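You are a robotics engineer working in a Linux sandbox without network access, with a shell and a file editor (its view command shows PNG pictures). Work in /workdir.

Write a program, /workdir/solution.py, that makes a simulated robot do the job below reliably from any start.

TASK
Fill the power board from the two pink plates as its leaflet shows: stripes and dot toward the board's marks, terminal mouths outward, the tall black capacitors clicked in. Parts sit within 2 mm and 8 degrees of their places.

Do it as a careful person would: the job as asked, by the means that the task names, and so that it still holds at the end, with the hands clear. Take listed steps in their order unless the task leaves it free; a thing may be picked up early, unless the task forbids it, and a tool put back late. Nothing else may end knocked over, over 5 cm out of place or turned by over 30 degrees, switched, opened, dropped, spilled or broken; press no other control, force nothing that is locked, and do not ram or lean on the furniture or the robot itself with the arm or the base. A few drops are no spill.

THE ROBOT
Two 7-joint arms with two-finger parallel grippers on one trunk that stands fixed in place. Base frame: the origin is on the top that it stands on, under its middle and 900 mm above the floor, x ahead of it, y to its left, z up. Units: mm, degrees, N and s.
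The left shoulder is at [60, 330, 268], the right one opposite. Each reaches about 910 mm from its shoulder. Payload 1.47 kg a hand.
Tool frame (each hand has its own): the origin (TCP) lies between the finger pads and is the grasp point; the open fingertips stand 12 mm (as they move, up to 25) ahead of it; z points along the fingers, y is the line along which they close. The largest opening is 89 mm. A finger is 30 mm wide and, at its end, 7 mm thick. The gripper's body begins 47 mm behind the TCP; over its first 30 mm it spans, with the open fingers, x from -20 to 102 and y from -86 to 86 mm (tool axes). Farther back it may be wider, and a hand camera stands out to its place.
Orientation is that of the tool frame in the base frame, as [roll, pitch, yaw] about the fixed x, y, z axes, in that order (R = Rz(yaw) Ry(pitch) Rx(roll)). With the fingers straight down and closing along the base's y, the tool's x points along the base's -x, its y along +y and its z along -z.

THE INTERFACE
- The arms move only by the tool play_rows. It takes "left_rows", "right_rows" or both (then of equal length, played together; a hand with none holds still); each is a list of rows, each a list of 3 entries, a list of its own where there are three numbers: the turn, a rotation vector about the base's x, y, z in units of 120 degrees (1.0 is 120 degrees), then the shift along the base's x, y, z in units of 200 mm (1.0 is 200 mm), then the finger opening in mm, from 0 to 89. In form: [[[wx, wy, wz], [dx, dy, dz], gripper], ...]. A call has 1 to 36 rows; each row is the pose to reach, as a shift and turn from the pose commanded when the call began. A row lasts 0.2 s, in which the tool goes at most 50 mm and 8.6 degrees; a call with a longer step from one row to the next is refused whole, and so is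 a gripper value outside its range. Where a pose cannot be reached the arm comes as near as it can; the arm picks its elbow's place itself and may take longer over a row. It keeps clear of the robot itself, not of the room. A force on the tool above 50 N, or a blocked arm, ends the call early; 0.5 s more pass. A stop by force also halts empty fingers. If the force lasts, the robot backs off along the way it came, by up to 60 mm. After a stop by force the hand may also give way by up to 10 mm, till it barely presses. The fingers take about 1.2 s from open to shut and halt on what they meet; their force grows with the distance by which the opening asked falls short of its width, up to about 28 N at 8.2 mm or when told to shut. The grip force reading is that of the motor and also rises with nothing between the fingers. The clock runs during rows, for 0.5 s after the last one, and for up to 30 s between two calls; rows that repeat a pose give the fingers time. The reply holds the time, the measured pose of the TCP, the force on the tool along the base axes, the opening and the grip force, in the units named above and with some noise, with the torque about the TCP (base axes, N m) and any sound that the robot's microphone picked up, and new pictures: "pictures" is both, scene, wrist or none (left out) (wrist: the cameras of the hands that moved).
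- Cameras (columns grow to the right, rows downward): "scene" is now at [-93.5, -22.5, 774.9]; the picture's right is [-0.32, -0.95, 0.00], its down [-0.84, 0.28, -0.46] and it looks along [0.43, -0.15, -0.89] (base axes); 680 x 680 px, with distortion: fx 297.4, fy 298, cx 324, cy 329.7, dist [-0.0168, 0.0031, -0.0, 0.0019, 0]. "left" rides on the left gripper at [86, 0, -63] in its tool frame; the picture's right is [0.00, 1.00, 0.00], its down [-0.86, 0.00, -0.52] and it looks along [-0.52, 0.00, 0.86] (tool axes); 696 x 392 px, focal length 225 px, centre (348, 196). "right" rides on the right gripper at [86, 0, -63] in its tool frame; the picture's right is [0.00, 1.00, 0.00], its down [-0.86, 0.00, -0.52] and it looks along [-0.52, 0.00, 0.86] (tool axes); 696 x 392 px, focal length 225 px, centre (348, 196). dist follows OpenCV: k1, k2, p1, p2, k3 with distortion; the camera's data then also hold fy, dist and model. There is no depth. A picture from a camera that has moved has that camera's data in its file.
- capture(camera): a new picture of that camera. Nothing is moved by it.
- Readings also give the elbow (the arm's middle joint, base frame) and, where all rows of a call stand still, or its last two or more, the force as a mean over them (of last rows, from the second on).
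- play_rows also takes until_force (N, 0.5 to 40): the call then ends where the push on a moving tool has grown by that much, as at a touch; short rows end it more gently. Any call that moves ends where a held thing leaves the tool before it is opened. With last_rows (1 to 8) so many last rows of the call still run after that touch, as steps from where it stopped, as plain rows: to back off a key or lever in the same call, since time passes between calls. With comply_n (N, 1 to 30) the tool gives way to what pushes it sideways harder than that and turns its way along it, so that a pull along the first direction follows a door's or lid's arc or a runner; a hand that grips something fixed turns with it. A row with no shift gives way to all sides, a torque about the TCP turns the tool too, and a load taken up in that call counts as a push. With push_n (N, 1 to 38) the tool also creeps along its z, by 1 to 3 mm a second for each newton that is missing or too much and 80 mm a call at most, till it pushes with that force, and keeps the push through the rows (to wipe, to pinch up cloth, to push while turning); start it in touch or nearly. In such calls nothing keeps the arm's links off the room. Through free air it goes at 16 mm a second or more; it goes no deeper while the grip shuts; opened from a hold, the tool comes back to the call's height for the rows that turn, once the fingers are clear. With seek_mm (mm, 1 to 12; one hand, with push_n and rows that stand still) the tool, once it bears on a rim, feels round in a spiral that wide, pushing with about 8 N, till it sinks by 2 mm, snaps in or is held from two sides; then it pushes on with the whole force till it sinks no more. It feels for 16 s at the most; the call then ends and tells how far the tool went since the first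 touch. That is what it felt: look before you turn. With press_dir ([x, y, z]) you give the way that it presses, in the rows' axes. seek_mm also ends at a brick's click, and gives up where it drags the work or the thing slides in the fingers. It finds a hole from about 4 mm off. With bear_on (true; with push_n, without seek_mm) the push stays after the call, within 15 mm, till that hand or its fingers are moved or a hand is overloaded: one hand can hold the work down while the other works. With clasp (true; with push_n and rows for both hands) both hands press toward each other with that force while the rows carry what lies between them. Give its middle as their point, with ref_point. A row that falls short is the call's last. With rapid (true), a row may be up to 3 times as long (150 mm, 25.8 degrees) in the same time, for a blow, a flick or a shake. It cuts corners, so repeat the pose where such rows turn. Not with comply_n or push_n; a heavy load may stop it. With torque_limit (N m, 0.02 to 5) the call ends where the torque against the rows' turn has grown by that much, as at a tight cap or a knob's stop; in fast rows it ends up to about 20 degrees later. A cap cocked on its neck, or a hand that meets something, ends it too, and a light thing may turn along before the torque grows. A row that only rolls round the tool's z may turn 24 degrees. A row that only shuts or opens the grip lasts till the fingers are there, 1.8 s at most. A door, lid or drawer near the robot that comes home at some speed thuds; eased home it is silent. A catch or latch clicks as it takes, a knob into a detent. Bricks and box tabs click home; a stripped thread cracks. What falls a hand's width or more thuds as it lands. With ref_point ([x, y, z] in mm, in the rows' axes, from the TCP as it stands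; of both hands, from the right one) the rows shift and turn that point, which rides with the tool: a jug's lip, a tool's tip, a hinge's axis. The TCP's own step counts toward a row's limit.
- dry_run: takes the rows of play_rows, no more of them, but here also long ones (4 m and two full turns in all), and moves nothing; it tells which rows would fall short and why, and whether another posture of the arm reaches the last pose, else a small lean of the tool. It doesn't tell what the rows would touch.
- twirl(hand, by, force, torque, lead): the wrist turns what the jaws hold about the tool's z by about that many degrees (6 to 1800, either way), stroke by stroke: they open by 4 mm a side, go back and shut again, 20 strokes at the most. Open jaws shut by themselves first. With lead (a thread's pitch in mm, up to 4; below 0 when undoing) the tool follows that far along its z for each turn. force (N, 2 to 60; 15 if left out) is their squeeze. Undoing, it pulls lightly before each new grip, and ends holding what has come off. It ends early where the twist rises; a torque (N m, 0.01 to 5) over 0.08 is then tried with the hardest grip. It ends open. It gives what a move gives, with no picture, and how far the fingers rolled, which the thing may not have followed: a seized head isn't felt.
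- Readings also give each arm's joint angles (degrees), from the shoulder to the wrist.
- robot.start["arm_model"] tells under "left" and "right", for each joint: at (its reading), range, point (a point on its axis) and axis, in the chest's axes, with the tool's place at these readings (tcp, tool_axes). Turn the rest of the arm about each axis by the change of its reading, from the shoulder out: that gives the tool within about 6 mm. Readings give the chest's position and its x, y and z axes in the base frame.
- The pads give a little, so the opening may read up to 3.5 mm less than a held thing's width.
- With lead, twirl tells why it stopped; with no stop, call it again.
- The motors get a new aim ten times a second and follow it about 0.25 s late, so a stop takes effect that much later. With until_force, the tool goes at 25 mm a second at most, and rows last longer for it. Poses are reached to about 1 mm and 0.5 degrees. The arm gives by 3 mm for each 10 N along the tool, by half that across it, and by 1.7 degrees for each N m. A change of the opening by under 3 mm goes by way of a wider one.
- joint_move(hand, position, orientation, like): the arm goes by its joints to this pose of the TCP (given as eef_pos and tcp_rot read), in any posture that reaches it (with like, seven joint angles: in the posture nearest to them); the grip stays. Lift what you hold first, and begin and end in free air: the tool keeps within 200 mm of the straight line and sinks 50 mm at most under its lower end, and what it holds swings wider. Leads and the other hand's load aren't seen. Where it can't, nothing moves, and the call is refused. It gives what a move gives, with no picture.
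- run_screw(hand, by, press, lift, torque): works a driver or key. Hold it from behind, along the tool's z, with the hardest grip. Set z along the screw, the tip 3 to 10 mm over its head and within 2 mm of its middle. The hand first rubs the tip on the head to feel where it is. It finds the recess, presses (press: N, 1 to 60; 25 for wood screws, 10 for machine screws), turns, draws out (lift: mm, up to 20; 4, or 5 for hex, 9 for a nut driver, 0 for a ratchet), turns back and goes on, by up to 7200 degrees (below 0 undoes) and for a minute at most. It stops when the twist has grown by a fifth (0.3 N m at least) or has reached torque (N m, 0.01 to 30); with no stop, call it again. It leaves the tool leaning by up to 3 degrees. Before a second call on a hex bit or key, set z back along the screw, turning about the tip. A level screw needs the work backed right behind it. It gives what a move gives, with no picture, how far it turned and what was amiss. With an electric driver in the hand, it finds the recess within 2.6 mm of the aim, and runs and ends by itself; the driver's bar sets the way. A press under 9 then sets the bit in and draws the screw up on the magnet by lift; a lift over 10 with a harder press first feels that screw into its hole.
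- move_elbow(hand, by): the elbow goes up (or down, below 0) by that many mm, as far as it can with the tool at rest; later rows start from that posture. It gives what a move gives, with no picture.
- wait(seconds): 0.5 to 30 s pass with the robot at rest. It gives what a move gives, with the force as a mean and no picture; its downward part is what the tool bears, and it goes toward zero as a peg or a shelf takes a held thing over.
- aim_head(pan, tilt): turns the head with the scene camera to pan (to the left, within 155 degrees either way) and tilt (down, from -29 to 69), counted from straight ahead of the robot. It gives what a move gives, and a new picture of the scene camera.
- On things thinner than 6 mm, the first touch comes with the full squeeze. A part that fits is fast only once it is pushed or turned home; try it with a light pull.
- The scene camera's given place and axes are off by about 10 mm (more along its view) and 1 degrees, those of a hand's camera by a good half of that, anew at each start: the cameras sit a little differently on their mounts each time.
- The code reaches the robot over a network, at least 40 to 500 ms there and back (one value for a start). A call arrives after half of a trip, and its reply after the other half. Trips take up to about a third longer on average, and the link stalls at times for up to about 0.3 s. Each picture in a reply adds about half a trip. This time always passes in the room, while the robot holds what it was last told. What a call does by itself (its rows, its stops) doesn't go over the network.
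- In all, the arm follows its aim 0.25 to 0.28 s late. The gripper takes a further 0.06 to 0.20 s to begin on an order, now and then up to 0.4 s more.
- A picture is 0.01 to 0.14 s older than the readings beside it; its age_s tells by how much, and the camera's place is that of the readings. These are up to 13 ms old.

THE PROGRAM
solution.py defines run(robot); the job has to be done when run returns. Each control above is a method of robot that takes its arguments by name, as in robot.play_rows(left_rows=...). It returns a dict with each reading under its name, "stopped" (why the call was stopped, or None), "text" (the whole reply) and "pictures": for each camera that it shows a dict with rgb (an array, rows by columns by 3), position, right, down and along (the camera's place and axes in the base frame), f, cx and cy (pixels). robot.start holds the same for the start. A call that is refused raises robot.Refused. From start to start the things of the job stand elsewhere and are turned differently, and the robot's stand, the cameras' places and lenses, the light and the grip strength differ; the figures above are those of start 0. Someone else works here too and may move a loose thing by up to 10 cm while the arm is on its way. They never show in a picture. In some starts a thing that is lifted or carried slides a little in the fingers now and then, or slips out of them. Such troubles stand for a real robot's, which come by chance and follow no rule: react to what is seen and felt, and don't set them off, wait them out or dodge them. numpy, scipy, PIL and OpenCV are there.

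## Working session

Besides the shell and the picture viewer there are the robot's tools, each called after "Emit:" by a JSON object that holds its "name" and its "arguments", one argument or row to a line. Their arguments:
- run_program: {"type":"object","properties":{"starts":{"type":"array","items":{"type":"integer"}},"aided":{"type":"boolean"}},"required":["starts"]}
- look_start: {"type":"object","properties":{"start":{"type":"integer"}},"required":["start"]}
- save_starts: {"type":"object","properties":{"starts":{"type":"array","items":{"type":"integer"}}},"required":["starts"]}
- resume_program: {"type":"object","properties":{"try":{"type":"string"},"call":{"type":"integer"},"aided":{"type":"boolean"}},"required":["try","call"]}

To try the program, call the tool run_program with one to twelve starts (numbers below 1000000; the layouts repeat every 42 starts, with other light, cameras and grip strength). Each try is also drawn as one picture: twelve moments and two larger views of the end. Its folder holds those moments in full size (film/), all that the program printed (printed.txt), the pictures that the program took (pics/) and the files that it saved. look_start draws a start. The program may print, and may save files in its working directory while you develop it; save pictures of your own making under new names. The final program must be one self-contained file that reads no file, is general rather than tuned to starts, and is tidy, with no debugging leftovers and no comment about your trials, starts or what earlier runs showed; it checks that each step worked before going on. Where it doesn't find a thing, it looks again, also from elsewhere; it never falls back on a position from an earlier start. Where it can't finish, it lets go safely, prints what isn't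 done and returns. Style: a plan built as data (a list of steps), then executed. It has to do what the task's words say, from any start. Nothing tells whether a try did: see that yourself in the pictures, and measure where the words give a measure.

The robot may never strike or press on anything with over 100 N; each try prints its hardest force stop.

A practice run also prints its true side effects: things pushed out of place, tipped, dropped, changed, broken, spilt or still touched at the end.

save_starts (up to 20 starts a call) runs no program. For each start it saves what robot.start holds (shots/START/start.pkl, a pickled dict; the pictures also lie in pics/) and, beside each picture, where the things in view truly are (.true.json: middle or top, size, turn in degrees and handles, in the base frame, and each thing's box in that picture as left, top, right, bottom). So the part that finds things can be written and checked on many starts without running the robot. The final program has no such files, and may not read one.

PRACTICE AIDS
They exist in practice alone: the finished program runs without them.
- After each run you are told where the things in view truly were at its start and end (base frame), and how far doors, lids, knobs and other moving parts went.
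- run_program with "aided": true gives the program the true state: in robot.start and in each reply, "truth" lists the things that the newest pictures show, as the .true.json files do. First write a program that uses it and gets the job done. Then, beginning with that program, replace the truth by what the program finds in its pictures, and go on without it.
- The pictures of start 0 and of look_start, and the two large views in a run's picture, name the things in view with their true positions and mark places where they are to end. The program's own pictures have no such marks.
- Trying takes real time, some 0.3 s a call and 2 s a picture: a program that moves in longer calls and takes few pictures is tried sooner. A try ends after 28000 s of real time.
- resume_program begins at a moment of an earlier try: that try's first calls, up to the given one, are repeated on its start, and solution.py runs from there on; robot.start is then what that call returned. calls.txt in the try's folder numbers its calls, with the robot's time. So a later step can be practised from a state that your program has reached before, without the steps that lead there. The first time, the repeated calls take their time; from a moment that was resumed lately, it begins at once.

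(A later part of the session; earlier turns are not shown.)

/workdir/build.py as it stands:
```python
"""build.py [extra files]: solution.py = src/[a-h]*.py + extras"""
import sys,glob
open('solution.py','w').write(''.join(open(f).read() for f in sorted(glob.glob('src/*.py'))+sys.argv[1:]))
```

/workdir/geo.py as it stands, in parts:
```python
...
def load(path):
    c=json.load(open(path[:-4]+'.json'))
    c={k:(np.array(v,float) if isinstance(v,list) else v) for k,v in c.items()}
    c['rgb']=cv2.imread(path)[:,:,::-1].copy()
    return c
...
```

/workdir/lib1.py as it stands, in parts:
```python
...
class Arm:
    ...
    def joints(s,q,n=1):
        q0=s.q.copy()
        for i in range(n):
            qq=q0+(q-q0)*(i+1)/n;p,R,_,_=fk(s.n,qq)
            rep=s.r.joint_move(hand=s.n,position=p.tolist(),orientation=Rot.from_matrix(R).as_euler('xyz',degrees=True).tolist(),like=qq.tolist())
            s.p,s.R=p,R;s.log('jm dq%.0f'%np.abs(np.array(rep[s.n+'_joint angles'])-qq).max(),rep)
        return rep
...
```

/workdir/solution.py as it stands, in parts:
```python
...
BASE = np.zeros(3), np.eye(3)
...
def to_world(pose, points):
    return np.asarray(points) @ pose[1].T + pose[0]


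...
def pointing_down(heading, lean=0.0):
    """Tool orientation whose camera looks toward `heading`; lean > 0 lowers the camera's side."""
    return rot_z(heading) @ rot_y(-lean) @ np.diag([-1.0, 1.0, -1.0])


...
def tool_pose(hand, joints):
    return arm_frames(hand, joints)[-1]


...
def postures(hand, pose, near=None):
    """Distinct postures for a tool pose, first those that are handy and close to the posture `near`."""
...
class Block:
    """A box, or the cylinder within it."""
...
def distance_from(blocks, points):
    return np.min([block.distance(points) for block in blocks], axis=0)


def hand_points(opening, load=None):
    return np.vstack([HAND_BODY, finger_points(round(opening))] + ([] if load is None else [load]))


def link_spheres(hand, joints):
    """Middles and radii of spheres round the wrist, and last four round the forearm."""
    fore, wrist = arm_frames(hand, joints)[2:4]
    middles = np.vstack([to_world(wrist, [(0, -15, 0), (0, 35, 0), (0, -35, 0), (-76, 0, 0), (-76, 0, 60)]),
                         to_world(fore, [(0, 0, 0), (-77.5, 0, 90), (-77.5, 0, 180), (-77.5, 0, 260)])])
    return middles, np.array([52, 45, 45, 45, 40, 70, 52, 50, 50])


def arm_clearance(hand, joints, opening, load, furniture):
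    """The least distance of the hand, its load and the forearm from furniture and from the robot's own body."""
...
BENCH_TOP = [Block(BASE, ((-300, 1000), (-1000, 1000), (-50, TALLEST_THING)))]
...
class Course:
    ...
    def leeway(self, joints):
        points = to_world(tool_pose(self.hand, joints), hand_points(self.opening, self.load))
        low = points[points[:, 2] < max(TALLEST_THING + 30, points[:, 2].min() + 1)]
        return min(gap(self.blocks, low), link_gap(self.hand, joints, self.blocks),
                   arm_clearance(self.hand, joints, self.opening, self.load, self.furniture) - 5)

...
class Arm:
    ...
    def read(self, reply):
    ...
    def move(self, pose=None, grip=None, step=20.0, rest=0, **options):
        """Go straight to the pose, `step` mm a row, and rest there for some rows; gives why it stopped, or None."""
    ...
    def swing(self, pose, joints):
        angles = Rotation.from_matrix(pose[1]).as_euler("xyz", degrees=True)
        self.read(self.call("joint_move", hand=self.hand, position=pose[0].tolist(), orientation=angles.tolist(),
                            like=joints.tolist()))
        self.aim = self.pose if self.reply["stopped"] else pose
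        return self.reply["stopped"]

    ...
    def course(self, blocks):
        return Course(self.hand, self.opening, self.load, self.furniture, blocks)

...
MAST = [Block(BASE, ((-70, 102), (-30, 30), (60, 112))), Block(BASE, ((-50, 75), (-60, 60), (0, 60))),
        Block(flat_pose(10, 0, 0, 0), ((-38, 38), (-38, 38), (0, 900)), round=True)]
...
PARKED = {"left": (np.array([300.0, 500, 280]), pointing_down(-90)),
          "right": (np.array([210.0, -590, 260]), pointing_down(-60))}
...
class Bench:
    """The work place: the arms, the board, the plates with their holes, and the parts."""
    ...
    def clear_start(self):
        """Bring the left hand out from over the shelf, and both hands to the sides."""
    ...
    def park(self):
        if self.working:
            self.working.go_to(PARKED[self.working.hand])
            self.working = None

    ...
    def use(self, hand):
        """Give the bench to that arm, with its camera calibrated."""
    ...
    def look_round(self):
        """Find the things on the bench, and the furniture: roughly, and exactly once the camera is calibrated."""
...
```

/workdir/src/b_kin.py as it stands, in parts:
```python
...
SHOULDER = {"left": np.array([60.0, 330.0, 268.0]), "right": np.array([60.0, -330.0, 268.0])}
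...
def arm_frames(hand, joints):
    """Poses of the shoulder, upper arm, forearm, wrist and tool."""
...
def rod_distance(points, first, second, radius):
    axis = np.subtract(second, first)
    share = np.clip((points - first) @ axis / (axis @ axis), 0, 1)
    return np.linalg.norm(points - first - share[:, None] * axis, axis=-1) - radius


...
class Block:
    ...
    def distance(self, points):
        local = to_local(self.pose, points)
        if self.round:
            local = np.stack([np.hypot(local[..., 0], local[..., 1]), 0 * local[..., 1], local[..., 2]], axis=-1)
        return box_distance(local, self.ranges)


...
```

```bash
cd /workdir && sed -n '/^@dataclass/,$p' src/d_parts.py | awk 'BEGIN{p=1} {print}' | cut -c1-170 | head -190; cat t_chain.py t_plan.py
```

```text
@dataclass
class Span:
    """Two opposite faces to grip: their distance, half their length, the heights between which they are gripped."""
    width: float
    half: float
    low: float
    high: float
    wider: tuple = None     # ranges of a piece that stands out beyond them


@dataclass(eq=False)
class Kind:
    """A kind of part. Its frame lies in the middle of its underside, turned as the board's frame when it is set."""
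    name: str
    solids: list
    pins: list
    places: list
    spans: dict             # by the direction in the part's frame along which the fingers close
    two_way: bool = False   # may be set turned by half a turn
    clicks: bool = False
    pointer: tuple = None   # of a round part: points on the mark that tells its turn, and the mark's tone

    def __post_init__(self):
        corners = np.vstack([solid.corners for solid in self.solids])
        self.ranges = np.c_[corners.min(axis=0), corners.max(axis=0)]
        self.middle = self.ranges.mean(axis=1)
        self.tips = np.array([(u, v, -PIN_LENGTH) for u, v in self.pins])
        self.round = self.pointer is not None
        body = box_points(*self.ranges, spacing=7.0)
        if self.round:
            body[:, :2] *= np.minimum(1, self.ranges[1, 1] / np.hypot(*body[:, :2].T).clip(1))[:, None]
        self.hull = np.vstack([body, self.tips])


@dataclass(eq=False)
class Part:
    kind: Kind
    pose: tuple
    sure: bool = True       # which way round it is
    place: tuple = None     # on the board, once it is set

    @property
    def solids(self):
        return self.kind.solids

    @property
    def middle(self):
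        return to_world(self.pose, self.kind.middle)

    @property
    def upright(self):
        return self.pose[1][2, 2] > 0.9


@dataclass
class Assembly:
    """Solids that move as one."""
    solids: list
    pose: tuple


def pin_pair(half):
    return [(-half, 0), (half, 0)]


def round_spans(diameter, low, high):
    return {direction: Span(diameter, 0, low, high) for direction in (90, 60, 120, 0, 30, 150)}


FILM = Kind("film capacitor", [Solid(rect(25.5, 10.5), 0, 18.2, "yellow")], pin_pair(11.25), [(-84, -28), (-40, -28)],
            {90: Span(11, 13, 4, 18), 0: Span(26, 5, 4, 18)}, two_way=True)
BRIDGE = Kind("bridge rectifier", bridge_solids(), list(product((-6, 6), (-6, 6))), [(-42, 8)],
              {90: Span(19, 9, 2, 10), 0: Span(19, 9, 2, 10)})
MAINS = Kind("mains terminal", terminal_solids("grey", 3), pin_pair(10), [(-70, -64)],
             {90: Span(14, 14, 4, 18), 0: Span(30, 7, 4, 18)})
TERMINAL = Kind("output terminal", terminal_solids("green", 2), pin_pair(5), [(22, -64), (76, -64)],
                {90: Span(14, 10, 4, 18), 0: Span(20, 7, 4, 18)})
RELAY = Kind("output relay", relay_solids(), [(-11, 3.75), (-11, -3.75), (10, 0)], [(22, -28), (76, -28)],
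             {90: Span(13, 14, 4, 20), 0: Span(29, 6, 4, 20)})
FILTER = Kind("filter capacitor", can_solids("purple", 7.9, 24.2, 5.65), pin_pair(3.75), [(-4, 8), (29, 8), (62, 8)],
              round_spans(16, 6, 24), pointer=(np.c_[arc(7, np.arange(-36, 37, 3)), np.full(25, 24.2)], 1))
FUSE = Kind("fuse holder", fuse_solids(), pin_pair(3.75), [(94, 8)], round_spans(14, 5, 17), two_way=True,
            pointer=(np.c_[np.linspace(-4.5, 4.5, 13), np.zeros(13), np.full(13, 25.0)], -1))
TRANSFORMER = Kind("transformer", transformer_solids(), [(-7.5, 12.5), (7.5, 12.5), (-15, -12.5), (15, -12.5)],
                   [(-76, 52)], {90: Span(37, 21, 5, 21), 0: Span(44, 18, 5, 21)})
CHOKE = Kind("ring choke", choke_solids(), list(product((-10, 10), (-6, 6))), [(-84, 8)],
             {90: Span(11, 12, 8, 28, ((-14, 14), (-9, 9), (0, 4))), 0: Span(28, 3, 10, 22)}, two_way=True)
REGULATOR = Kind("regulator", regulator_solids(), pin_pair(12.7), [(82, 52)],
                 {0: Span(35, 8, 15, 37), 90: Span(16, 17, 15, 37, ((-6, 6), (-13, -8), (0, 27)))})
SNAP_IN = Kind("snap-in capacitor", can_solids("black", 12.25, 39.6, 8.9), pin_pair(5), [(-14, 52), (30, 52)],
               round_spans(25, 15, 39), clicks=True,
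               pointer=(np.c_[arc(11, np.arange(-36, 37, 3)), np.full(25, 39.6)], 1))
# In the order of the leaflet's steps.
KINDS = (FILM, BRIDGE, MAINS, TERMINAL, RELAY, FILTER, FUSE, TRANSFORMER, CHOKE, REGULATOR, SNAP_IN)


def rest_pose(kind, up, spot, yaw):
    """A part's pose on a level surface, with its middle over `spot` and the direction `up` of its frame on top.

    A part on its side points with its pins toward `yaw`.
    """
    first = X if abs(up[2]) > 0.5 else -Z
    rotation = rot_z(yaw) @ np.array([first, np.cross(up, first), up])
    depth = kind.ranges[1, 1] if kind.round and abs(up[2]) < 0.5 else -(kind.hull @ up).min()
    return spot - (rotation @ kind.middle) * (1, 1, 0) + Z * depth, rotation


def rest_ups(kind):
    """The directions of a part's frame that can be on top when it rests on a level surface."""
    sides = [rot_z(angle)[:, 0] for angle in range(0, 360, 60 if kind.round else 90)]
    return sides + [-Z] + [Z] * (len(kind.pins) > 2)


from drops import *
from t_plan import fake
import sys
from multiprocessing import Pool
REC=pickle.load(open('rec.pkl','rb'))
def scene(n):
    d=CASES[n];s=int(d['run'].split('start')[1]);b=fake(s);K=d['K'];b.board=d['bench'].board
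    b.plates=d['bench'].plates;furnish(b,b.table,find_leaflet(vw(d,d['overview']),b.table))
    part=Part(K,REC[n][2],REC[n][4]);hull=to_world(part.pose,K.hull)
    for kind in KINDS:
        for place in kind.places:
            p=next(p for p in b.parts if p.kind is kind and not p.place)
            if kind is K and (place==K.places[-1]):
                b.forget(p);b.parts=[q for q in b.parts if block_of(q).distance(hull).min()>-0.5];b.parts.append(part);return b,part,place
            p.pose,p.place=b.seats(kind,place)[0],place
def att(p):
    z=p[1][2,2];return 'up' if z>.9 else 'down' if z<-.9 else 'side' if abs(z)<.2 else 'slant'
def one(n):
    b,part,place=scene(n);K=part.kind;out=['%d %s %s %s'%(n,K.name[:9],att(part.pose),part.middle.round().astype(int))];t=time.time()
    for _ in range(MOST_MOVES):
        try: p,m=next_move(b,K,place)
        except Trouble as e: out.append('FAIL');break
        lean=[np.degrees(np.arcsin(-compose(x,m.hold.tool)[1][2,0])) for x in (m.start,m.target)]
        p.pose,p.place,p.sure=m.target,b.place_of(p.kind,m.target),True
        out.append('ROUGH '*m.hold.rough+'%s%s %s(%d,%d c%.0f)'%('' if p is part else '['+p.kind.name[:5]+']',m.hand[0],'SEAT' if p.place else 'hole' if m.target[0][2]>11 and att(m.target)=='up' else att(m.target),*lean,m.cost))
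        if b.is_set(place): break
    else: out.append('LOOP')
    return ' '.join(out)+' %.0fs'%(time.time()-t)
if __name__=='__main__':
    N=[int(a) for a in sys.argv[1:]] or [n for n in REC if REC[n][2] is not None]
    for r in Pool(2).imap(one,N): print(r,flush=True)
from layouts import *
import sys
def fake(s):
    board,parts,plates=layout(s);b=Bench.__new__(Bench);b.board,b.parts,b.plates,b.barred=board,parts,dict(zip(PARKED,plates)),[]
    b.holes={'left':[Part(p.kind,p.pose) for p in parts[:7]],'right':[Part(p.kind,p.pose) for p in parts[7:]]};furnish(b,table_of(s));return b
def desc(m):
    if m is None: return 'NONE'
    R=m.hold.tool[1]
    return '%s %d/%d c%.1f'%(m.hand[0],round(yaw_of(R@np.diag([-1,1,-1]))),round(np.degrees(np.arcsin(-R[2,0]))),m.cost)
def trace(hand,q,r,load):
    P=[]
    for g in r:
        P+=[to_world(tool_pose(hand,q+s*(g-q)),load) for s in np.linspace(0,1,9)];q=g
    return max(p[:,2].min() for p in P),min(p[:,1].min() for p in P)
if __name__=='__main__':
  for s in map(int,sys.argv[1:]):
    b=fake(s);out=[];at={h:next(postures(h,PARKED[h])) for h in PARKED};last=None
    for kind in KINDS:
        for place in kind.places:
            part=next(p for p in b.parts if p.kind is kind and not p.place);room=b.room(part);t=time.time()
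            m=best_move(kind,[part.pose],b.seats(kind,place),room,b.hands_for(part.pose[0]))
            d=desc(m)
            if m:
                h=m.hand;load=to_local(m.hold.tool,kind.hull);sky=b.skyline(part);t1=time.time()
                if last!=h: at[h]=next(postures(h,PARKED[h]))
                t0=compose(m.start,m.hold.tool);tt=compose(m.target,m.hold.tool)
                a=next(ways_to(h,t0,m.hold.opening,load,room,at[h],False));r0=Course(h,m.hold.opening,None,b.furniture,BENCH_TOP).route(at[h],a.joints)
                q=follow(h,a.joints,shifted(t0,lift_offset(t0[1],carrying_height(to_world(m.start,kind.hull),sky),a.slant)))
                w=next(ways_to(h,tt,m.hold.opening,load,room,q,True,carrying_height(to_world(m.target,kind.hull),sky)))
                r=Course(h,m.hold.width,load,b.furniture,sky).route(q,w.joints)
                d+=' r%s,%s'%(r0 and len(r0),r and len(r))
                if r: d+=' h%.0f'%trace(h,q,r,load)[0]+(' y%.0f'%(trace(h,q,r,load)[1]-m.start[0][1]) if h=='right' else '')
                at[h]=follow(h,w.joints,shifted(tt,lift_offset(tt[1],HOVER,w.slant)));last=h
                d+=' %.0f+%.0fs'%(t1-t,time.time()-t1)
            out.append('%s %s'%(kind.name[:4],d))
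            part.pose=b.seats(kind,place)[0];part.place=place
    print(s,' | '.join(out),flush=True)
```

```bash
cd /workdir && rm -rf /tmp/src_ctx6 && cp -r src /tmp/src_ctx6 && cat > exp9.py <<'E'


# ---- practice only: where does joint_move refuse
import pickle,time
def run(robot):
    b=Bench(robot);b.clear_start();b.look_round();b.park();rng=np.random.default_rng();D=[];t0=time.time()
    b.furniture.append(Block(BASE,((560,900),(-900,900),(0,900))))
    for hand in ('left','right'):
        arm=b.use(hand) if hand=='right' else b.arms['left'];b.working=arm;arm.move(grip=25);t0=time.time();course=arm.course(BENCH_TOP)
        while time.time()-t0<600:
            spot=np.array([rng.uniform(110,400),rng.uniform(-420,280) if hand=='left' else rng.uniform(-520,150),rng.uniform(100,150)])
            R=pointing_down(rng.uniform(-180,180),rng.choice([-65,-55,-25,0,25,35]))
            qs=[q for q in islice(postures(hand,(spot,R),arm.joints),3) if course.leeway(q)>-12]
            if not qs: continue
            goal=qs[rng.integers(len(qs))];start=arm.joints.copy();n=int(max(abs(goal-start)[:6].max()/14,abs(goal-start)[6]/40))+1
            path=[start+(goal-start)*k/n for k in range(1,n+1)]
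            def room(q):
                P=to_world(tool_pose(hand,q),hand_points(25));m,r=link_spheres(hand,q)
                return min(distance_from(b.furniture[3:]+BENCH_TOP,P).min(),(distance_from(b.furniture[3:]+BENCH_TOP,m)-r).min())
            if min(room(start+(goal-start)*s) for s in np.linspace(0.03,1,3*n))<10: continue
            for q in path:
                q0=arm.joints.copy();t=arm.reply['time']
                try: st=arm.swing(tool_pose(hand,q),q);D.append((hand,q0,q,arm.joints.copy(),st,arm.reply['time']-t))
                except NoWay as e: D.append((hand,q0,q,None,str(e),0));break
                if st or abs(arm.joints-q).max()>10: break
            pickle.dump((D,{h:a.joints for h,a in b.arms.items()}),open('probe.pkl','wb'))
        try: b.park()
        except Trouble as e: print(e);break
    print(len(D),sum(d[3] is None for d in D),sum(bool(d[4]) and d[3] is not None for d in D))
E
python build.py exp9.py && python -c "import ast;ast.parse(open('solution.py').read())"
```

```text
(no output)
```

Emit:
{"name": "run_program", "arguments": {
  "starts": [126,127,129,130,131,132],
  "aided": true
}}

```text
start 126: the program ran to its end; ended at 1184 s after 990 calls; force stops 0; side effects: none; picture: runs/020_start126/film.png
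truly, at the start (base frame, mm): solder pallet middle [307.0, -216.0, 12.0], turned -102.0 degrees; potted transformer middle [266.0, 110.0, 25.0], turned 20.0 degrees; finned regulator middle [289.0, 42.0, 27.0], turned -70.0 degrees; ring choke middle [215.0, 92.0, 24.0], turned -70.0 degrees; bridge rectifier middle [240.0, 24.0, 14.0], turned 20.0 degrees; film capacitor middle [172.0, 76.0, 18.0], turned -70.0 degrees; film capacitor middle [197.0, 8.0, 18.0], turned 20.0 degrees; mains terminal middle [142.0, 25.0, 18.0], turned -70.0 degrees; filter capacitor middle [318.0, -422.0, 21.0], turned -85.0 degrees; filter capacitor middle [322.0, -470.0, 21.0], turned 95.0 degrees; filter capacitor middle [326.0, -518.0, 21.0], turned -175.0 degrees; upright fuse holder middle [232.0, -525.0, 21.0], turned 5.0 degrees; output relay middle [271.0, -436.0, 19.0], turned 95.0 degrees; output relay middle [277.0, -505.0, 19.0], turned -85.0 degrees; output terminal middle [225.0, -429.0, 18.0], turned -85.0 degrees; output terminal middle [228.0, -477.0, 18.0], turned 95.0 degrees
truly, at the end (base frame, mm): solder pallet middle [307.0, -216.0, 12.0], turned -102.0 degrees; potted transformer middle [266.0, 110.0, 25.0], turned 20.0 degrees; finned regulator middle [289.0, 42.0, 27.0], turned -70.0 degrees; ring choke middle [215.0, 92.0, 24.0], turned -70.0 degrees; bridge rectifier middle [240.0, 24.0, 14.0], turned 20.0 degrees; film capacitor middle [172.0, 76.0, 18.0], turned -70.0 degrees; film capacitor middle [197.0, 8.0, 18.0], turned 20.0 degrees; mains terminal middle [142.0, 25.0, 18.0], turned -70.0 degrees; filter capacitor middle [318.0, -422.0, 21.0], turned -85.0 degrees; filter capacitor middle [322.0, -470.0, 21.0], turned 95.0 degrees; filter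 capacitor middle [326.0, -518.0, 21.0], turned -175.0 degrees; upright fuse holder middle [232.0, -525.0, 21.0], turned 5.0 degrees; output relay middle [271.0, -436.0, 19.0], turned 95.0 degrees; output relay middle [277.0, -505.0, 19.0], turned -85.0 degrees; output terminal middle [225.0, -429.0, 18.0], turned -85.0 degrees; output terminal middle [228.0, -477.0, 18.0], turned 95.0 degrees
959 14 0

start 127: the program ran to its end; ended at 1246 s after 786 calls; force stops 0; side effects: none; picture: runs/020_start127/film.png
truly, at the start (base frame, mm): solder pallet middle [324.0, -205.0, 12.0], turned -98.0 degrees; potted transformer middle [329.0, 117.0, 25.0], turned 8.0 degrees; finned regulator middle [337.0, 45.0, 27.0], turned -82.0 degrees; ring choke middle [276.0, 109.0, 24.0], turned -82.0 degrees; bridge rectifier middle [286.0, 38.0, 14.0], turned 8.0 degrees; film capacitor middle [230.0, 102.0, 18.0], turned -82.0 degrees; film capacitor middle [240.0, 31.0, 18.0], turned 8.0 degrees; mains terminal middle [190.0, 58.0, 18.0], turned -82.0 degrees; filter capacitor middle [298.0, -397.0, 21.0], turned -85.0 degrees; filter capacitor middle [303.0, -445.0, 21.0], turned 95.0 degrees; upright fuse holder middle [213.0, -500.0, 21.0], turned 5.0 degrees; output relay middle [251.0, -411.0, 19.0], turned 95.0 degrees; output relay middle [258.0, -481.0, 19.0], turned -85.0 degrees; output terminal middle [205.0, -405.0, 18.0], turned -85.0 degrees; output terminal middle [209.0, -453.0, 18.0], turned 95.0 degrees; snap-in capacitor middle [349.0, -400.0, 28.0], turned 95.0 degrees
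truly, at the end (base frame, mm): solder pallet middle [324.0, -205.0, 12.0], turned -98.0 degrees; potted transformer middle [329.0, 117.0, 25.0], turned 8.0 degrees; finned regulator middle [337.0, 45.0, 27.0], turned -82.0 degrees; ring choke middle [276.0, 109.0, 24.0], turned -82.0 degrees; bridge rectifier middle [286.0, 38.0, 14.0], turned 8.0 degrees; film capacitor middle [230.0, 102.0, 18.0], turned -82.0 degrees; film capacitor middle [240.0, 31.0, 18.0], turned 8.0 degrees; mains terminal middle [190.0, 58.0, 18.0], turned -82.0 degrees; filter capacitor middle [298.0, -397.0, 21.0], turned -85.0 degrees; filter capacitor middle [303.0, -445.0, 21.0], turned 95.0 degrees; filter capacitor middle [307.0, -492.0, 21.0], turned -175.0 degrees; upright fuse holder middle [213.0, -500.0, 21.0], turned 5.0 degrees; output relay middle [251.0, -411.0, 19.0], turned 95.0 degrees; output relay middle [258.0, -481.0, 19.0], turned -85.0 degrees; output terminal middle [205.0, -405.0, 18.0], turned -85.0 degrees; output terminal middle [209.0, -453.0, 18.0], turned 95.0 degrees
750 16 0

start 129: the program ran to its end; ended at 1207 s after 976 calls; force stops 0; side effects: none; picture: runs/020_start129/film.png
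truly, at the start (base frame, mm): solder pallet middle [301.0, -209.0, 12.0], turned -97.0 degrees; potted transformer middle [372.0, 89.0, 25.0], turned 9.0 degrees; finned regulator middle [381.0, 18.0, 27.0], turned -81.0 degrees; ring choke middle [319.0, 80.0, 24.0], turned -81.0 degrees; bridge rectifier middle [330.0, 9.0, 14.0], turned 9.0 degrees; film capacitor middle [273.0, 73.0, 18.0], turned -81.0 degrees; film capacitor middle [285.0, 2.0, 18.0], turned 9.0 degrees; mains terminal middle [234.0, 28.0, 18.0], turned -81.0 degrees; filter capacitor middle [262.0, -410.0, 21.0], turned -76.0 degrees; filter capacitor middle [274.0, -457.0, 21.0], turned 104.0 degrees; filter capacitor middle [285.0, -504.0, 21.0], turned -166.0 degrees; upright fuse holder middle [194.0, -526.0, 21.0], turned 14.0 degrees; output relay middle [218.0, -431.0, 19.0], turned 104.0 degrees; output relay middle [235.0, -499.0, 19.0], turned -76.0 degrees; output terminal middle [171.0, -433.0, 18.0], turned -76.0 degrees; output terminal middle [182.0, -479.0, 18.0], turned 104.0 degrees
truly, at the end (base frame, mm): solder pallet middle [273.0, -196.0, 12.0], turned -97.0 degrees; potted transformer middle [372.0, 89.0, 25.0], turned 9.0 degrees; finned regulator middle [381.0, 18.0, 27.0], turned -81.0 degrees; ring choke middle [319.0, 80.0, 24.0], turned -81.0 degrees; bridge rectifier middle [330.0, 9.0, 14.0], turned 9.0 degrees; film capacitor middle [273.0, 73.0, 18.0], turned -81.0 degrees; film capacitor middle [285.0, 2.0, 18.0], turned 9.0 degrees; mains terminal middle [234.0, 28.0, 18.0], turned -81.0 degrees; filter capacitor middle [262.0, -410.0, 21.0], turned -76.0 degrees; filter capacitor middle [274.0, -457.0, 21.0], turned 104.0 degrees; filter capacitor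 middle [285.0, -504.0, 21.0], turned -166.0 degrees; upright fuse holder middle [194.0, -526.0, 21.0], turned 14.0 degrees; output relay middle [218.0, -431.0, 19.0], turned 104.0 degrees; output relay middle [235.0, -499.0, 19.0], turned -76.0 degrees; output terminal middle [182.0, -479.0, 18.0], turned 104.0 degrees; snap-in capacitor middle [313.0, -406.0, 28.0], turned 104.0 degrees
929 19 0

start 130: the program ran to its end; ended at 1308 s after 798 calls; force stops 0; side effects: none; picture: runs/020_start130/film.png
truly, at the start (base frame, mm): solder pallet middle [286.0, -229.0, 12.0], turned -100.0 degrees; potted transformer middle [347.0, 80.0, 25.0], turned -13.0 degrees; finned regulator middle [328.0, 11.0, 27.0], turned -103.0 degrees; ring choke middle [294.0, 93.0, 24.0], turned -103.0 degrees; bridge rectifier middle [278.0, 23.0, 14.0], turned -13.0 degrees; film capacitor middle [250.0, 104.0, 18.0], turned -103.0 degrees; film capacitor middle [233.0, 34.0, 18.0], turned -13.0 degrees; mains terminal middle [196.0, 77.0, 18.0], turned -103.0 degrees; filter capacitor middle [361.0, -422.0, 21.0], turned -95.0 degrees; filter capacitor middle [356.0, -470.0, 21.0], turned 85.0 degrees; filter capacitor middle [352.0, -518.0, 21.0], turned 175.0 degrees; upright fuse holder middle [259.0, -510.0, 21.0], turned -5.0 degrees; output relay middle [312.0, -428.0, 19.0], turned 85.0 degrees; output relay middle [306.0, -498.0, 19.0], turned -95.0 degrees; output terminal middle [267.0, -414.0, 18.0], turned -95.0 degrees; output terminal middle [263.0, -462.0, 18.0], turned 85.0 degrees
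truly, at the end (base frame, mm): solder pallet middle [286.0, -229.0, 12.0], turned -100.0 degrees; potted transformer middle [347.0, 80.0, 25.0], turned -13.0 degrees; finned regulator middle [328.0, 11.0, 27.0], turned -103.0 degrees; ring choke middle [294.0, 93.0, 24.0], turned -103.0 degrees; bridge rectifier middle [278.0, 23.0, 14.0], turned -13.0 degrees; film capacitor middle [250.0, 104.0, 18.0], turned -103.0 degrees; film capacitor middle [233.0, 34.0, 18.0], turned -13.0 degrees; mains terminal middle [196.0, 77.0, 18.0], turned -103.0 degrees; filter capacitor middle [361.0, -422.0, 21.0], turned -95.0 degrees; filter capacitor middle [356.0, -470.0, 21.0], turned 85.0 degrees; filter capacitor middle [352.0, -518.0, 21.0], turned 175.0 degrees; upright fuse holder middle [259.0, -510.0, 21.0], turned -5.0 degrees; output relay middle [312.0, -428.0, 19.0], turned 85.0 degrees; output relay middle [306.0, -498.0, 19.0], turned -95.0 degrees; output terminal middle [267.0, -414.0, 18.0], turned -95.0 degrees; output terminal middle [263.0, -462.0, 18.0], turned 85.0 degrees
767 21 0

start 131: the program ran to its end; ended at 1241 s after 942 calls; force stops 0; side effects: none; picture: runs/020_start131/film.png
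truly, at the start (base frame, mm): solder pallet middle [310.0, -214.0, 12.0], turned -105.0 degrees; potted transformer middle [322.0, 84.0, 25.0], turned -5.0 degrees; finned regulator middle [313.0, 13.0, 27.0], turned -95.0 degrees; ring choke middle [268.0, 89.0, 24.0], turned -95.0 degrees; bridge rectifier middle [262.0, 17.0, 14.0], turned -5.0 degrees; film capacitor middle [222.0, 93.0, 18.0], turned -95.0 degrees; film capacitor middle [216.0, 21.0, 18.0], turned -5.0 degrees; mains terminal middle [173.0, 59.0, 18.0], turned -95.0 degrees; filter capacitor middle [241.0, -426.0, 21.0], turned -86.0 degrees; filter capacitor middle [245.0, -474.0, 21.0], turned 94.0 degrees; filter capacitor middle [248.0, -522.0, 21.0], turned -176.0 degrees; upright fuse holder middle [155.0, -529.0, 21.0], turned 4.0 degrees; output relay middle [194.0, -439.0, 19.0], turned 94.0 degrees; output relay middle [199.0, -509.0, 19.0], turned -86.0 degrees; output terminal middle [147.0, -433.0, 18.0], turned -86.0 degrees; output terminal middle [151.0, -481.0, 18.0], turned 94.0 degrees
truly, at the end (base frame, mm): solder pallet middle [310.0, -214.0, 12.0], turned -105.0 degrees; potted transformer middle [322.0, 84.0, 25.0], turned -5.0 degrees; finned regulator middle [313.0, 13.0, 27.0], turned -95.0 degrees; ring choke middle [268.0, 89.0, 24.0], turned -95.0 degrees; bridge rectifier middle [262.0, 17.0, 14.0], turned -5.0 degrees; film capacitor middle [222.0, 93.0, 18.0], turned -95.0 degrees; film capacitor middle [216.0, 21.0, 18.0], turned -5.0 degrees; mains terminal middle [173.0, 59.0, 18.0], turned -95.0 degrees; filter capacitor middle [241.0, -426.0, 21.0], turned -86.0 degrees; filter capacitor middle [245.0, -474.0, 21.0], turned 94.0 degrees; filter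 capacitor middle [248.0, -522.0, 21.0], turned -176.0 degrees; upright fuse holder middle [155.0, -529.0, 21.0], turned 4.0 degrees; output relay middle [194.0, -439.0, 19.0], turned 94.0 degrees; output relay middle [199.0, -509.0, 19.0], turned -86.0 degrees; output terminal middle [151.0, -481.0, 18.0], turned 94.0 degrees; snap-in capacitor middle [292.0, -430.0, 28.0], turned 94.0 degrees
910 15 0

start 132: the program ran to its end; ended at 1224 s after 888 calls; force stops 0; side effects: none; picture: runs/020_start132/film.png
truly, at the start (base frame, mm): solder pallet middle [285.0, -218.0, 12.0], turned -84.0 degrees; potted transformer middle [381.0, 105.0, 25.0], turned 7.0 degrees; finned regulator middle [387.0, 34.0, 27.0], turned -83.0 degrees; ring choke middle [327.0, 99.0, 24.0], turned -83.0 degrees; bridge rectifier middle [335.0, 28.0, 14.0], turned 7.0 degrees; film capacitor middle [281.0, 94.0, 18.0], turned -83.0 degrees; film capacitor middle [290.0, 23.0, 18.0], turned 7.0 degrees; mains terminal middle [240.0, 51.0, 18.0], turned -83.0 degrees; filter capacitor middle [323.0, -398.0, 21.0], turned -92.0 degrees; filter capacitor middle [321.0, -446.0, 21.0], turned 88.0 degrees; filter capacitor middle [320.0, -494.0, 21.0], turned 178.0 degrees; upright fuse holder middle [226.0, -491.0, 21.0], turned -2.0 degrees; output relay middle [274.0, -407.0, 19.0], turned 88.0 degrees; output relay middle [272.0, -477.0, 19.0], turned -92.0 degrees; output terminal middle [229.0, -395.0, 18.0], turned -92.0 degrees; output terminal middle [227.0, -443.0, 18.0], turned 88.0 degrees
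truly, at the end (base frame, mm): solder pallet middle [285.0, -218.0, 12.0], turned -84.0 degrees; potted transformer middle [381.0, 105.0, 25.0], turned 7.0 degrees; finned regulator middle [387.0, 34.0, 27.0], turned -83.0 degrees; ring choke middle [327.0, 99.0, 24.0], turned -83.0 degrees; bridge rectifier middle [335.0, 28.0, 14.0], turned 7.0 degrees; film capacitor middle [281.0, 94.0, 18.0], turned -83.0 degrees; film capacitor middle [290.0, 23.0, 18.0], turned 7.0 degrees; mains terminal middle [240.0, 51.0, 18.0], turned -83.0 degrees; filter capacitor middle [323.0, -398.0, 21.0], turned -92.0 degrees; filter capacitor middle [321.0, -446.0, 21.0], turned 88.0 degrees; filter capacitor middle [320.0, -494.0, 21.0], turned 178.0 degrees; upright fuse holder middle [226.0, -491.0, 21.0], turned -2.0 degrees; output relay middle [274.0, -407.0, 19.0], turned 88.0 degrees; output relay middle [272.0, -477.0, 19.0], turned -92.0 degrees; output terminal middle [229.0, -395.0, 18.0], turned -92.0 degrees; output terminal middle [227.0, -443.0, 18.0], turned 88.0 degrees
856 23 0
```

```bash
cd /workdir && export OMP_NUM_THREADS=1 OPENBLAS_NUM_THREADS=1 && python build.py && cat > t_probe.py <<'E'
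from solution import *
import pickle,glob
np.set_printoptions(precision=0,suppress=True,linewidth=200)
D=[d for f in sorted(glob.glob('runs/020*/probe.pkl')) for d in pickle.load(open(f,'rb'))[0]]
bad=[d for d in D if d[3] is None];dev=[d for d in D if d[3] is not None and abs(d[3]-d[2]).max()>6];ok=[d for d in D if d[3] is not None and abs(d[3]-d[2]).max()<=6]
if __name__=='__main__':
    print(len(ok),len(dev),len(bad),Counter(d[4] for d in bad))
    for h in PARKED:
        Q=np.array([d[2] for d in ok if d[0]==h]);print(h,'ok',len(Q),Q.min(0),Q.max(0))
        for name,S in (('bad',bad),('dev',dev)):
            S=[d for d in S if d[0]==h];print(name,len(S))
            for d in S[:22]: print(' ',d[2],tool_pose(h,d[2])[0],'' if d[3] is None else d[3]-d[2],'%.0f'%arm_clearance(h,d[2],25,None,MAST))
E
python t_probe.py | sed 's/\. / /g; s/\.\]/]/g; s/  */ /g'
```

```text
4723 340 108 Counter({'the right arm refused (it found no way there; nothing moved)': 65, 'the left arm refused (it found no way there; nothing moved)': 43})
left ok 2284 [ -62 -94 -103 35 -143 -70 -164] [150 79 105 179 138 121 160]
bad 43
 [-11 -58 92 133 11 67 107] [218 10 154] -47
 [ 81 48 -7 64 -19 81 92] [ 298 -255 136] 20
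 [ 65 40 18 80 -9 85 -50] [ 170 -198 115] -23
 [ 3 -50 65 174 -18 39 108] [320 234 137] 12
 [ 4 -47 73 160 14 92 136] [133 273 131] -6
 [ -9 -57 61 166 -147 -10 -156] [324 196 142] -0
 [ 45 58 56 65 -10 107 -100] [ 90 -183 175] 3
 [ 46 73 48 49 8 83 -107] [ 160 -325 114] 7
 [ 53 64 38 53 5 90 -110] [ 128 -285 111] -26
 [ 78 18 7 106 -13 79 -20] [ 147 -105 150] 2
 [ 82 28 -3 100 2 52 -8] [ 162 -238 103] 11
 [ 78 30 -1 99 -8 40 -77] [ 219 -279 115] -16
 [ 61 52 22 66 5 50 -60] [ 189 -394 123] 20
 [ 82 -0 19 137 66 15 -14] [ -36 -181 178] -68
 [ 37 -82 41 179 40 83 -92] [115 176 118] 6
 [104 -29 15 173 142 -48 128] [167 184 139] -6
 [ 86 8 4 124 40 26 130] [ 39 -238 185] -33
 [ 87 27 -10 101 1 40 -92] [ 199 -277 132] -27
 [ 84 36 -11 88 2 48 -108] [ 233 -304 124] -8
 [ 83 28 -7 99 1 39 -96] [ 215 -285 133] -16
 [133 28 -40 112 -32 65 111] [ 154 -153 138] -45
 [ -4 -77 34 178 46 100 28] [119 204 117] -6
dev 133
 [ 21 2 35 126 16 57 28] [264 -62 164] [-10 0 10 0 -1 -0 0] 143
 [ 53 8 15 129 51 32 32] [ 202 -177 148] [-7 0 7 0 -2 -1 1] 90
 [ 61 1 10 140 79 10 0] [ 258 -132 153] [-9 -0 9 -0 1 -0 -1] 69
 [ 65 -3 7 145 93 -2 -16] [282 -75 146] [-12 -0 12 -0 2 1 -2] 62
 [ 46 -3 6 147 -2 4 -14] [363 -62 163] [-7 -0 7 -0 2 0 -1] 135
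 [ 22 1 38 130 -20 73 2] [294 65 148] [-8 0 8 -0 -0 0 -0] 120
 [ 44 -4 17 137 4 68 8] [204 52 126] [-6 -0 6 -0 0 0 -0] 70
 [ 51 -0 13 136 -9 67 -8] [229 50 116] [-12 -0 12 0 -0 -0 0] 73
 [ 49 2 8 134 5 45 2] [283 -36 118] [ 10 -0 -10 0 0 0 -0] 134
 [ 117 -2 -74 135 -2 46 -156] [374 41 132] [-15 1 15 -0 2 0 -2] 187
 [ 75 -2 -23 123 -8 46 62] [385 -61 234] [-9 -0 9 0 1 -0 -0] 158
 [ 37 -47 -10 172 -60 -9 133] [329 60 298] [ 1 -1 2 2 13 0 -11] 44
 [112 -1 -65 135 -6 75 -49] [276 123 126] [-17 0 17 0 0 -0 0] 151
 [ -4 -1 53 132 3 47 -86] [345 -4 149] [-9 -0 9 -0 -0 0 0] 164
 [ 9 -0 45 132 3 47 -73] [317 -30 146] [-19 -0 19 0 1 -0 -1] 148
 [ 15 -3 42 119 1 63 -42] [314 -55 233] [ 8 1 -8 -0 -0 0 0] 127
 [ 7 3 49 127 8 53 3] [284 -52 154] [-8 1 8 -0 -1 -0 1] 146
 [ 44 -3 12 131 43 7 -31] [ 408 -131 282] [-11 -0 11 -0 2 0 -2] 137
 [ 11 -0 57 129 4 73 29] [176 3 152] [-13 -0 13 -0 0 0 -0] 49
 [ 97 12 -24 121 37 47 -30] [ 142 -176 140] [-6 -0 7 0 -2 -1 1] 37
 [100 7 -24 128 50 34 -32] [ 134 -193 156] [-9 -1 10 0 -1 -1 1] 32
 [104 3 -24 135 63 21 -34] [ 144 -187 166] [-12 -0 12 0 -0 -0 0] 21
right ok 2439 [-142 -86 -109 56 -172 -92 -164] [149 97 109 178 -41 91 164]
bad 65
 [ -20 -56 61 164 -126 -65 128] [ 118 -167 102] 14
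 [ 8 -12 22 151 -142 -59 -49] [ 128 -120 169] 0
 [ -36 -44 64 147 -136 -64 -58] [ 195 -144 146] 13
 [ -68 -56 92 143 -147 -73 -38] [ 183 -248 109] -23
 [ -44 -49 70 150 -147 -64 -36] [ 192 -225 131] -24
 [ -56 -46 70 149 -147 -65 -45] [ 205 -244 136] -24
 [ -66 -39 74 147 -141 -59 -47] [ 248 -238 119] 10
 [ -70 -41 32 163 -145 -48 62] [ 243 -377 136] 9
 [ -42 -40 43 162 -148 -54 -128] [ 200 -271 124] -1
 [ -97 -42 76 151 -147 -72 127] [ 189 -313 136] 9
 [ -99 -38 76 151 -149 -66 101] [ 199 -336 123] 16
 [ -78 -10 -43 167 -152 -47 -152] [ 141 -444 109] -1
 [ -62 -70 67 136 -134 -57 -5] [ 364 -220 187] -30
 [ -17 -52 33 169 -156 -26 8] [ 283 -296 132] -7
 [ -95 -70 86 142 -147 -72 -42] [ 226 -362 126] -1
 [ -4 -33 38 148 -141 -61 -44] [ 160 -112 196] 6
 [ -50 -43 44 164 -152 -44 -48] [ 226 -334 113] -22
 [ -14 3 88 118 -124 8 -94] [202 261 333] 35
 [ -21 -68 81 131 -137 -63 -64] [157 -50 134] -73
 [ -92 -18 60 145 -159 -58 -51] [ 245 -382 145] 4
 [-100 -29 76 143 -153 -56 -30] [ 270 -375 129] 12
 [ -14 -32 26 163 -163 -36 -18] [ 239 -280 112] -8
dev 207
 [ -54 3 42 133 -149 -63 -4] [ 319 -248 190] [ 11 -1 -12 0 1 -0 -1] 67
 [ -15 5 12 133 -150 -61 19] [ 311 -218 169] [-8 0 8 -0 -1 0 1] 120
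 [ 7 1 -5 125 -155 -59 77] [ 355 -215 203] [-9 -0 9 0 0 -0 -0] 179
 [ 55 8 -33 128 -142 -53 -62] [293 -80 161] [-8 -1 8 -0 -1 0 1] 147
 [ 54 -2 -38 141 -137 -45 -89] [ 285 -102 157] [-11 0 11 0 1 -0 -1] 134
 [ 11 -1 7 138 -162 -58 -68] [ 232 -191 153] [-9 0 9 -0 0 -0 0] 82
 [ -4 0 -4 135 -137 -76 129] [ 291 -186 247] [ 9 -0 -9 0 0 0 -0] 131
 [ -19 -2 20 141 -149 -62 -70] [ 250 -199 174] [ 9 0 -9 -0 -0 0 0] 55
 [ -48 2 37 128 -155 -62 -45] [ 340 -273 193] [ 9 -0 -9 0 0 -0 -0] 80
 [-145 -19 97 130 -155 -51 136] [ 305 -511 134] [ 1 -4 -4 1 5 -2 -6] 137
 [-100 44 71 151 -155 -28 62] [ 325 -229 117] [ 0 -2 -2 1 5 -1 -6] 68
 [ -91 58 67 155 -155 -23 48] [ 287 -153 128] [ 1 -2 -2 1 5 -1 -6] 47
 [ 21 0 -1 131 -151 -69 41] [ 228 -135 210] [-14 0 14 -0 0 -0 0] 117
 [ -82 -1 38 158 -136 -48 11] [ 268 -306 108] [ 11 0 -11 -0 -0 0 0] 30
 [-119 -5 23 151 -156 -54 -152] [ 140 -483 127] [ 9 0 -8 -0 -1 0 1] 39
 [ -76 4 80 121 -147 -50 -51] [ 417 -172 232] [ 8 -2 -9 0 2 -1 -2] 143
 [ -84 -3 -11 153 -156 -53 -87] [ 149 -463 119] [-10 -0 10 -0 0 -0 -0] 25
 [ -71 1 -22 150 -157 -53 -54] [ 147 -470 114] [-21 -0 21 0 -0 -0 0] 2
 [ -26 2 1 139 -150 -43 -25] [ 353 -342 122] [ 12 -0 -12 0 0 -0 -0] 105
 [ -25 5 -9 138 -153 -47 -9] [ 326 -383 113] [ 7 0 -7 0 1 -0 -1] 101
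 [ -36 3 17 137 -158 -52 20] [ 312 -317 132] [ 10 -0 -10 -0 0 -0 -0] 90
 [ -22 6 -5 137 -157 -54 40] [ 296 -347 123] [-7 0 7 -0 -1 0 0] 112
```

```bash
cd /workdir && export OMP_NUM_THREADS=1 OPENBLAS_NUM_THREADS=1 && cat > t_probe2.py <<'E'
from t_probe import *
PARKQ={'left':np.array([-36,-37,1,141,0,76,54.]),'right':np.array([-147,-22,69,118,-159,-72,-26.])}
def feats(h,q):
    sh,up,fo,wr,tool=arm_frames(h,q);m,r=link_spheres(h,q);H=to_world(tool,hand_points(25));o='left' if h=='right' else 'right'
    G={'hand':(H,0*H[:,0]),'wrist':(m[:5],r[:5]),'fore':(m[6:],r[6:])}
    osh,oup,ofo,owr,ot=arm_frames(o,PARKQ[o])
    rods={'col':(SHOULDER[h]*(1,1,0),SHOULDER[h]),'sho':to_world(sh,[(0,-45,0),(0,45,0)]),'upp':to_world(up,[(0,0,0),(0,0,200)]),
          'ocol':(SHOULDER[o]*(1,1,0),SHOULDER[o]),'osho':to_world(osh,[(0,-45,0),(0,45,0)]),'oupp':to_world(oup,[(0,0,0),(0,0,250)]),'ofore':(ofo[0],owr[0])}
    F={}
    for g,(P,R) in G.items():
        for n,rod in rods.items():
            if g=='fore' and n=='upp': continue
            F[g+'-'+n]=(rod_distance(P,*rod,64)-R).min()
        F[g+'-mast']=(MAST[2].distance(P)-R).min();F[g+'-foot']=(distance_from(MAST[:2],P)-R).min()
    F['hand-fore']=rod_distance(H,*to_world(fo,[(-77.5,0,60),(-77.5,0,260)]),50).min()
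    return F
if __name__=='__main__':
    good=ok+dev;FG=[feats(d[0],d[3]) for d in good];FB=[feats(d[0],d[2]) for d in bad];K=list(FG[0])
    A=np.array([[f[k] for k in K] for f in FG]);B=np.array([[f[k] for k in K] for f in FB])
    lo=np.percentile(A,0.15,axis=0)
    for j,k in enumerate(K):
        if B[:,j].min()<40: print(k,'ok min',np.sort(A[:,j])[:6],'bad',np.sort(B[:,j])[:14])
    print()
    for d,b in zip(bad,B):
        j=np.argsort(b-lo)[:2]
        if (b-lo)[j[0]]>8: print(d[0][0],d[1],d[2],tool_pose(d[0],d[2])[0],[(K[i],round(b[i])) for i in j])
E
python t_probe2.py | sed 's/\. / /g; s/\.\]/]/g; s/  */ /g'
```

```text
hand-col ok min [-1 1 1 4 5 6] bad [-22 -8 -6 -4 -2 -1 5 8 10 11 11 13 13 15]
hand-sho ok min [-8 -7 1 3 3 3] bad [-24 -24 -21 -18 -14 -13 -11 -11 -11 -8 -6 -6 -6 -3]
hand-upp ok min [12 17 18 18 20 20] bad [-1 9 11 11 14 16 16 17 19 20 24 24 25 26]
hand-ocol ok min [ 0 5 6 8 10 12] bad [-38 -27 -26 -24 -23 -16 -16 -8 -4 -1 3 4 7 10]
hand-osho ok min [-37 -12 -7 -1 -0 2] bad [-42 -32 -17 -16 -7 -7 -1 -0 -0 -0 4 5 5 10]
hand-oupp ok min [-11 -7 -2 1 2 5] bad [-37 -35 -33 -29 -15 -13 -6 -5 -5 0 5 8 13 16]
hand-mast ok min [-36 -36 -35 -35 -27 -25] bad [-36 -35 -34 -34 -33 -21 -14 17 29 37 53 63 76 76]
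hand-foot ok min [-2 0 2 2 3 7] bad [-7 21 21 25 26 46 56 62 63 76 78 81 81 82]
wrist-col ok min [ 5 6 6 7 10 12] bad [11 17 17 20 29 30 42 44 45 47 48 48 51 52]
wrist-sho ok min [-4 -4 -4 -3 -2 -2] bad [-7 -1 -0 6 6 9 9 11 12 14 16 18 19 21]
wrist-upp ok min [ 5 6 6 7 10 12] bad [11 17 17 20 29 30 42 44 45 47 48 48 51 52]
wrist-ocol ok min [18 37 50 54 54 55] bad [ 6 23 27 35 37 39 40 40 43 48 50 51 55 56]
wrist-osho ok min [12 34 40 47 47 47] bad [ 5 9 11 12 27 34 38 39 40 41 46 48 50 50]
wrist-oupp ok min [-16 -8 -8 -5 -4 -1] bad [-39 -38 -33 -25 -21 -20 -14 -14 -12 -11 -9 -8 -6 -4]
wrist-ofore ok min [39 39 42 50 52 58] bad [25 39 50 57 66 69 71 76 82 85 87 87 87 88]
wrist-mast ok min [-74 -71 -65 -57 -53 -48] bad [-68 -61 -59 -59 -57 -54 -51 -46 -26 -21 -4 -4 20 30]
fore-col ok min [22 25 25 25 26 26] bad [25 27 45 48 50 52 71 72 73 83 84 94 97 97]
fore-sho ok min [1 1 3 3 7 9] bad [ 2 9 13 16 23 46 48 50 52 52 55 57 59 66]
fore-oupp ok min [27 32 34 35 38 39] bad [12 17 45 47 55 57 61 62 64 73 75 80 83 86]
fore-mast ok min [-76 -59 -53 -46 -45 -41] bad [-73 -65 -59 -47 -45 -37 -33 -25 -16 -6 2 9 10 12]

r [ -16 -45 48 158 -129 -67 129] [ -20 -56 61 164 -126 -65 128] [ 118 -167 102] [('hand-sho', 14), ('wrist-sho', 26)]
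r [ -22 -48 66 147 -132 -66 -77] [ -36 -44 64 147 -136 -64 -58] [ 195 -144 146] [('hand-sho', 13), ('hand-upp', 57)]
r [-110 -45 90 150 -146 -76 138] [ -99 -38 76 151 -149 -66 101] [ 199 -336 123] [('hand-sho', 16), ('hand-fore', 71)]
r [ -52 -63 62 143 -132 -51 31] [ -62 -70 67 136 -134 -57 -5] [ 364 -220 187] [('fore-mast', -6), ('hand-fore', 82)]
r [ -21 -7 89 122 -133 -6 -87] [ -14 3 88 118 -124 8 -94] [202 261 333] [('hand-osho', 21), ('hand-ofore', 119)]
r [ -6 -42 28 163 -132 -44 143] [ -20 -52 38 169 -128 -40 140] [ 247 -196 122] [('wrist-sho', 14), ('hand-sho', 27)]
l [ 36 -60 41 173 29 68 74] [ 29 -64 43 174 37 69 109] [152 163 110] [('fore-sho', 23), ('fore-col', 48)]
r [ -0 -62 70 153 -145 -40 -91] [ 12 -72 75 154 -144 -43 -108] [ 156 -111 133] [('wrist-mast', -26), ('hand-sho', 39)]
r [ -92 -40 -47 75 -108 56 -83] [ -97 -49 -50 72 -103 70 -91] [-400 45 762] [('fore-mast', -16), ('hand-fore', 105)]
r [ -65 -66 72 147 -138 -60 -33] [ -78 -75 78 141 -140 -71 -52] [ 272 -305 134] [('hand-sho', 22), ('hand-fore', 64)]
r [ -65 -52 58 156 -156 -37 39] [ -72 -46 50 159 -156 -40 78] [ 245 -424 133] [('hand-sho', 20), ('hand-upp', 51)]
r [-120 -44 54 155 -141 -60 16] [-133 -50 54 157 -137 -65 24] [ 179 -468 140] [('hand-sho', 23), ('hand-fore', 72)]
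r [-108 -18 42 149 -148 -61 107] [-122 -24 52 151 -147 -65 124] [ 204 -432 158] [('hand-sho', 19), ('hand-fore', 72)]
```

```bash
cd /workdir && sed -n '1535,1626p' runs/019_start171/log.txt | grep -v '^    \.\|VIEW\|travel NoWay' | sed 's/  */ /g; s/array//g; s/np\.//g; s/\[ /[/g' | cut -c1-190; grep -n 'lost \[.\+\]' runs/019_start*/log.txt | cut -c1-150
```

```text
#### take stock after a trouble
 patches [[303.0, -205.0, 83.0]] (0.0s)
 patches [[311.0, 42.0, 9.0], [254.0, -454.0, 14.0]] (0.0s)
 follow_board True [300.29 -208.28 18.9 -96.64] (0.0s)
 follow_board True [300.29 -208.28 18.9 -96.64] (0.0s)
 is_there film capacitor True share 0.93 colour 0.71 [0.42 -0.23 0.34 -0.2 -0.06 0.2 ] [-0.21 0.04 0.31]
 is_there film capacitor True share 0.85 colour 0.84 [0.39 -0.12 0.35 0.1 0.06 -0.09] [-0.02 0.28 1.16]
 is_there bridge rectifier True share 0.76 colour 0.69 [0.43 0.02 0.18 -0.2 -0.25 0.29] [0.05 -0.71 -0.86]
 check_board lost [] (2.0s)
 is_there transformer True share 0.80 colour 0.90 [0.18 0.48 -0.28 0.27 -0.2 0.03] None
 is_there ring choke True share 0.88 colour 0.79 [-0.18 -0.06 -0.18 -0.07 0.05 0.4 ] None
 is_there regulator True share 0.86 colour 0.89 [-0.03 0.14 -0.28 0.03 -0.13 -0.11] None
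 check_plate lost [] (2.3s)
 is_there filter capacitor True share 0.91 colour 0.77 [-0.01 0.06 -0.12 -0.07 0.02 -1.37] None
 is_there filter capacitor True share 0.95 colour 0.84 [0.01 -0.04 -0.14 0.09 -0.04 0.84] None
 is_there filter capacitor True share 0.93 colour 0.71 [-0.01 0.1 -0.09 -0.02 -0.17 0.55] None
 is_there fuse holder True share 0.93 colour 0.76 [-0.02 0.1 -0.23 -0.02 0.13 -0.09] None
 is_there snap-in capacitor True share 0.93 colour 0.83 [0.15 -0.01 -0.05 0.11 -0.03 0.32] None
 is_there snap-in capacitor True share 0.89 colour 0.84 [-0.04 -0.31 -0.13 -0.25 0.13 0.23] None
 check_plate lost [] (2.4s)
 recognise mains terminal 3 [230. 199. 0.] q 1.42 (([230.3, 199.6, 7.3]), 'up', ([0., 1., -0.]), False_) [([230.0, 197.0, 7.0], 90)]
 recognise mains terminal 6 [230. 200. 0.] q 1.43 (([230.3, 199.6, 7.3]), 'up', ([0.01, 1. , -0.01]), False_) [([230.0, 197.0, 7.0], 90)]
 examine mains terminal True (16.4s)
 search missing ['output terminal', 'output terminal', 'output relay', 'output relay'] (16.4s)
 recognise output terminal 3 [171. -433. 12.] q 1.51 (([170.6, -433. , 21. ]), 'up', ([-0.01, 0.01, -1. ]), False_) [([171.0, -433.0, 18.0], 0)]
 recognise output terminal 3 [171. -433. 12.] q 1.51 (([170.6, -432.9, 21. ]), 'up', ([-0.01, 0.01, -1. ]), False_) [([171.0, -433.0, 18.0], 0)]
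 examine output terminal True (10.1s)
 search missing ['output terminal', 'output relay', 'output relay'] (10.1s)
runs/019_start171/log.txt:332:  check_plate lost ['output relay', 'filter capacitor', 'fuse holder', 'filter capacitor', 'snap-in capacitor', 'snap-in
runs/019_start172/log.txt:2325:  check_board lost ['transformer'] (9.4s)
runs/019_start173/log.txt:447:  check_plate lost ['output relay', 'filter capacitor', 'output terminal', 'fuse holder', 'snap-in capacitor', 'filter c
runs/019_start173/log.txt:946:  check_plate lost ['filter capacitor', 'filter capacitor', 'filter capacitor', 'fuse holder', 'snap-in capacitor', 'sna
```

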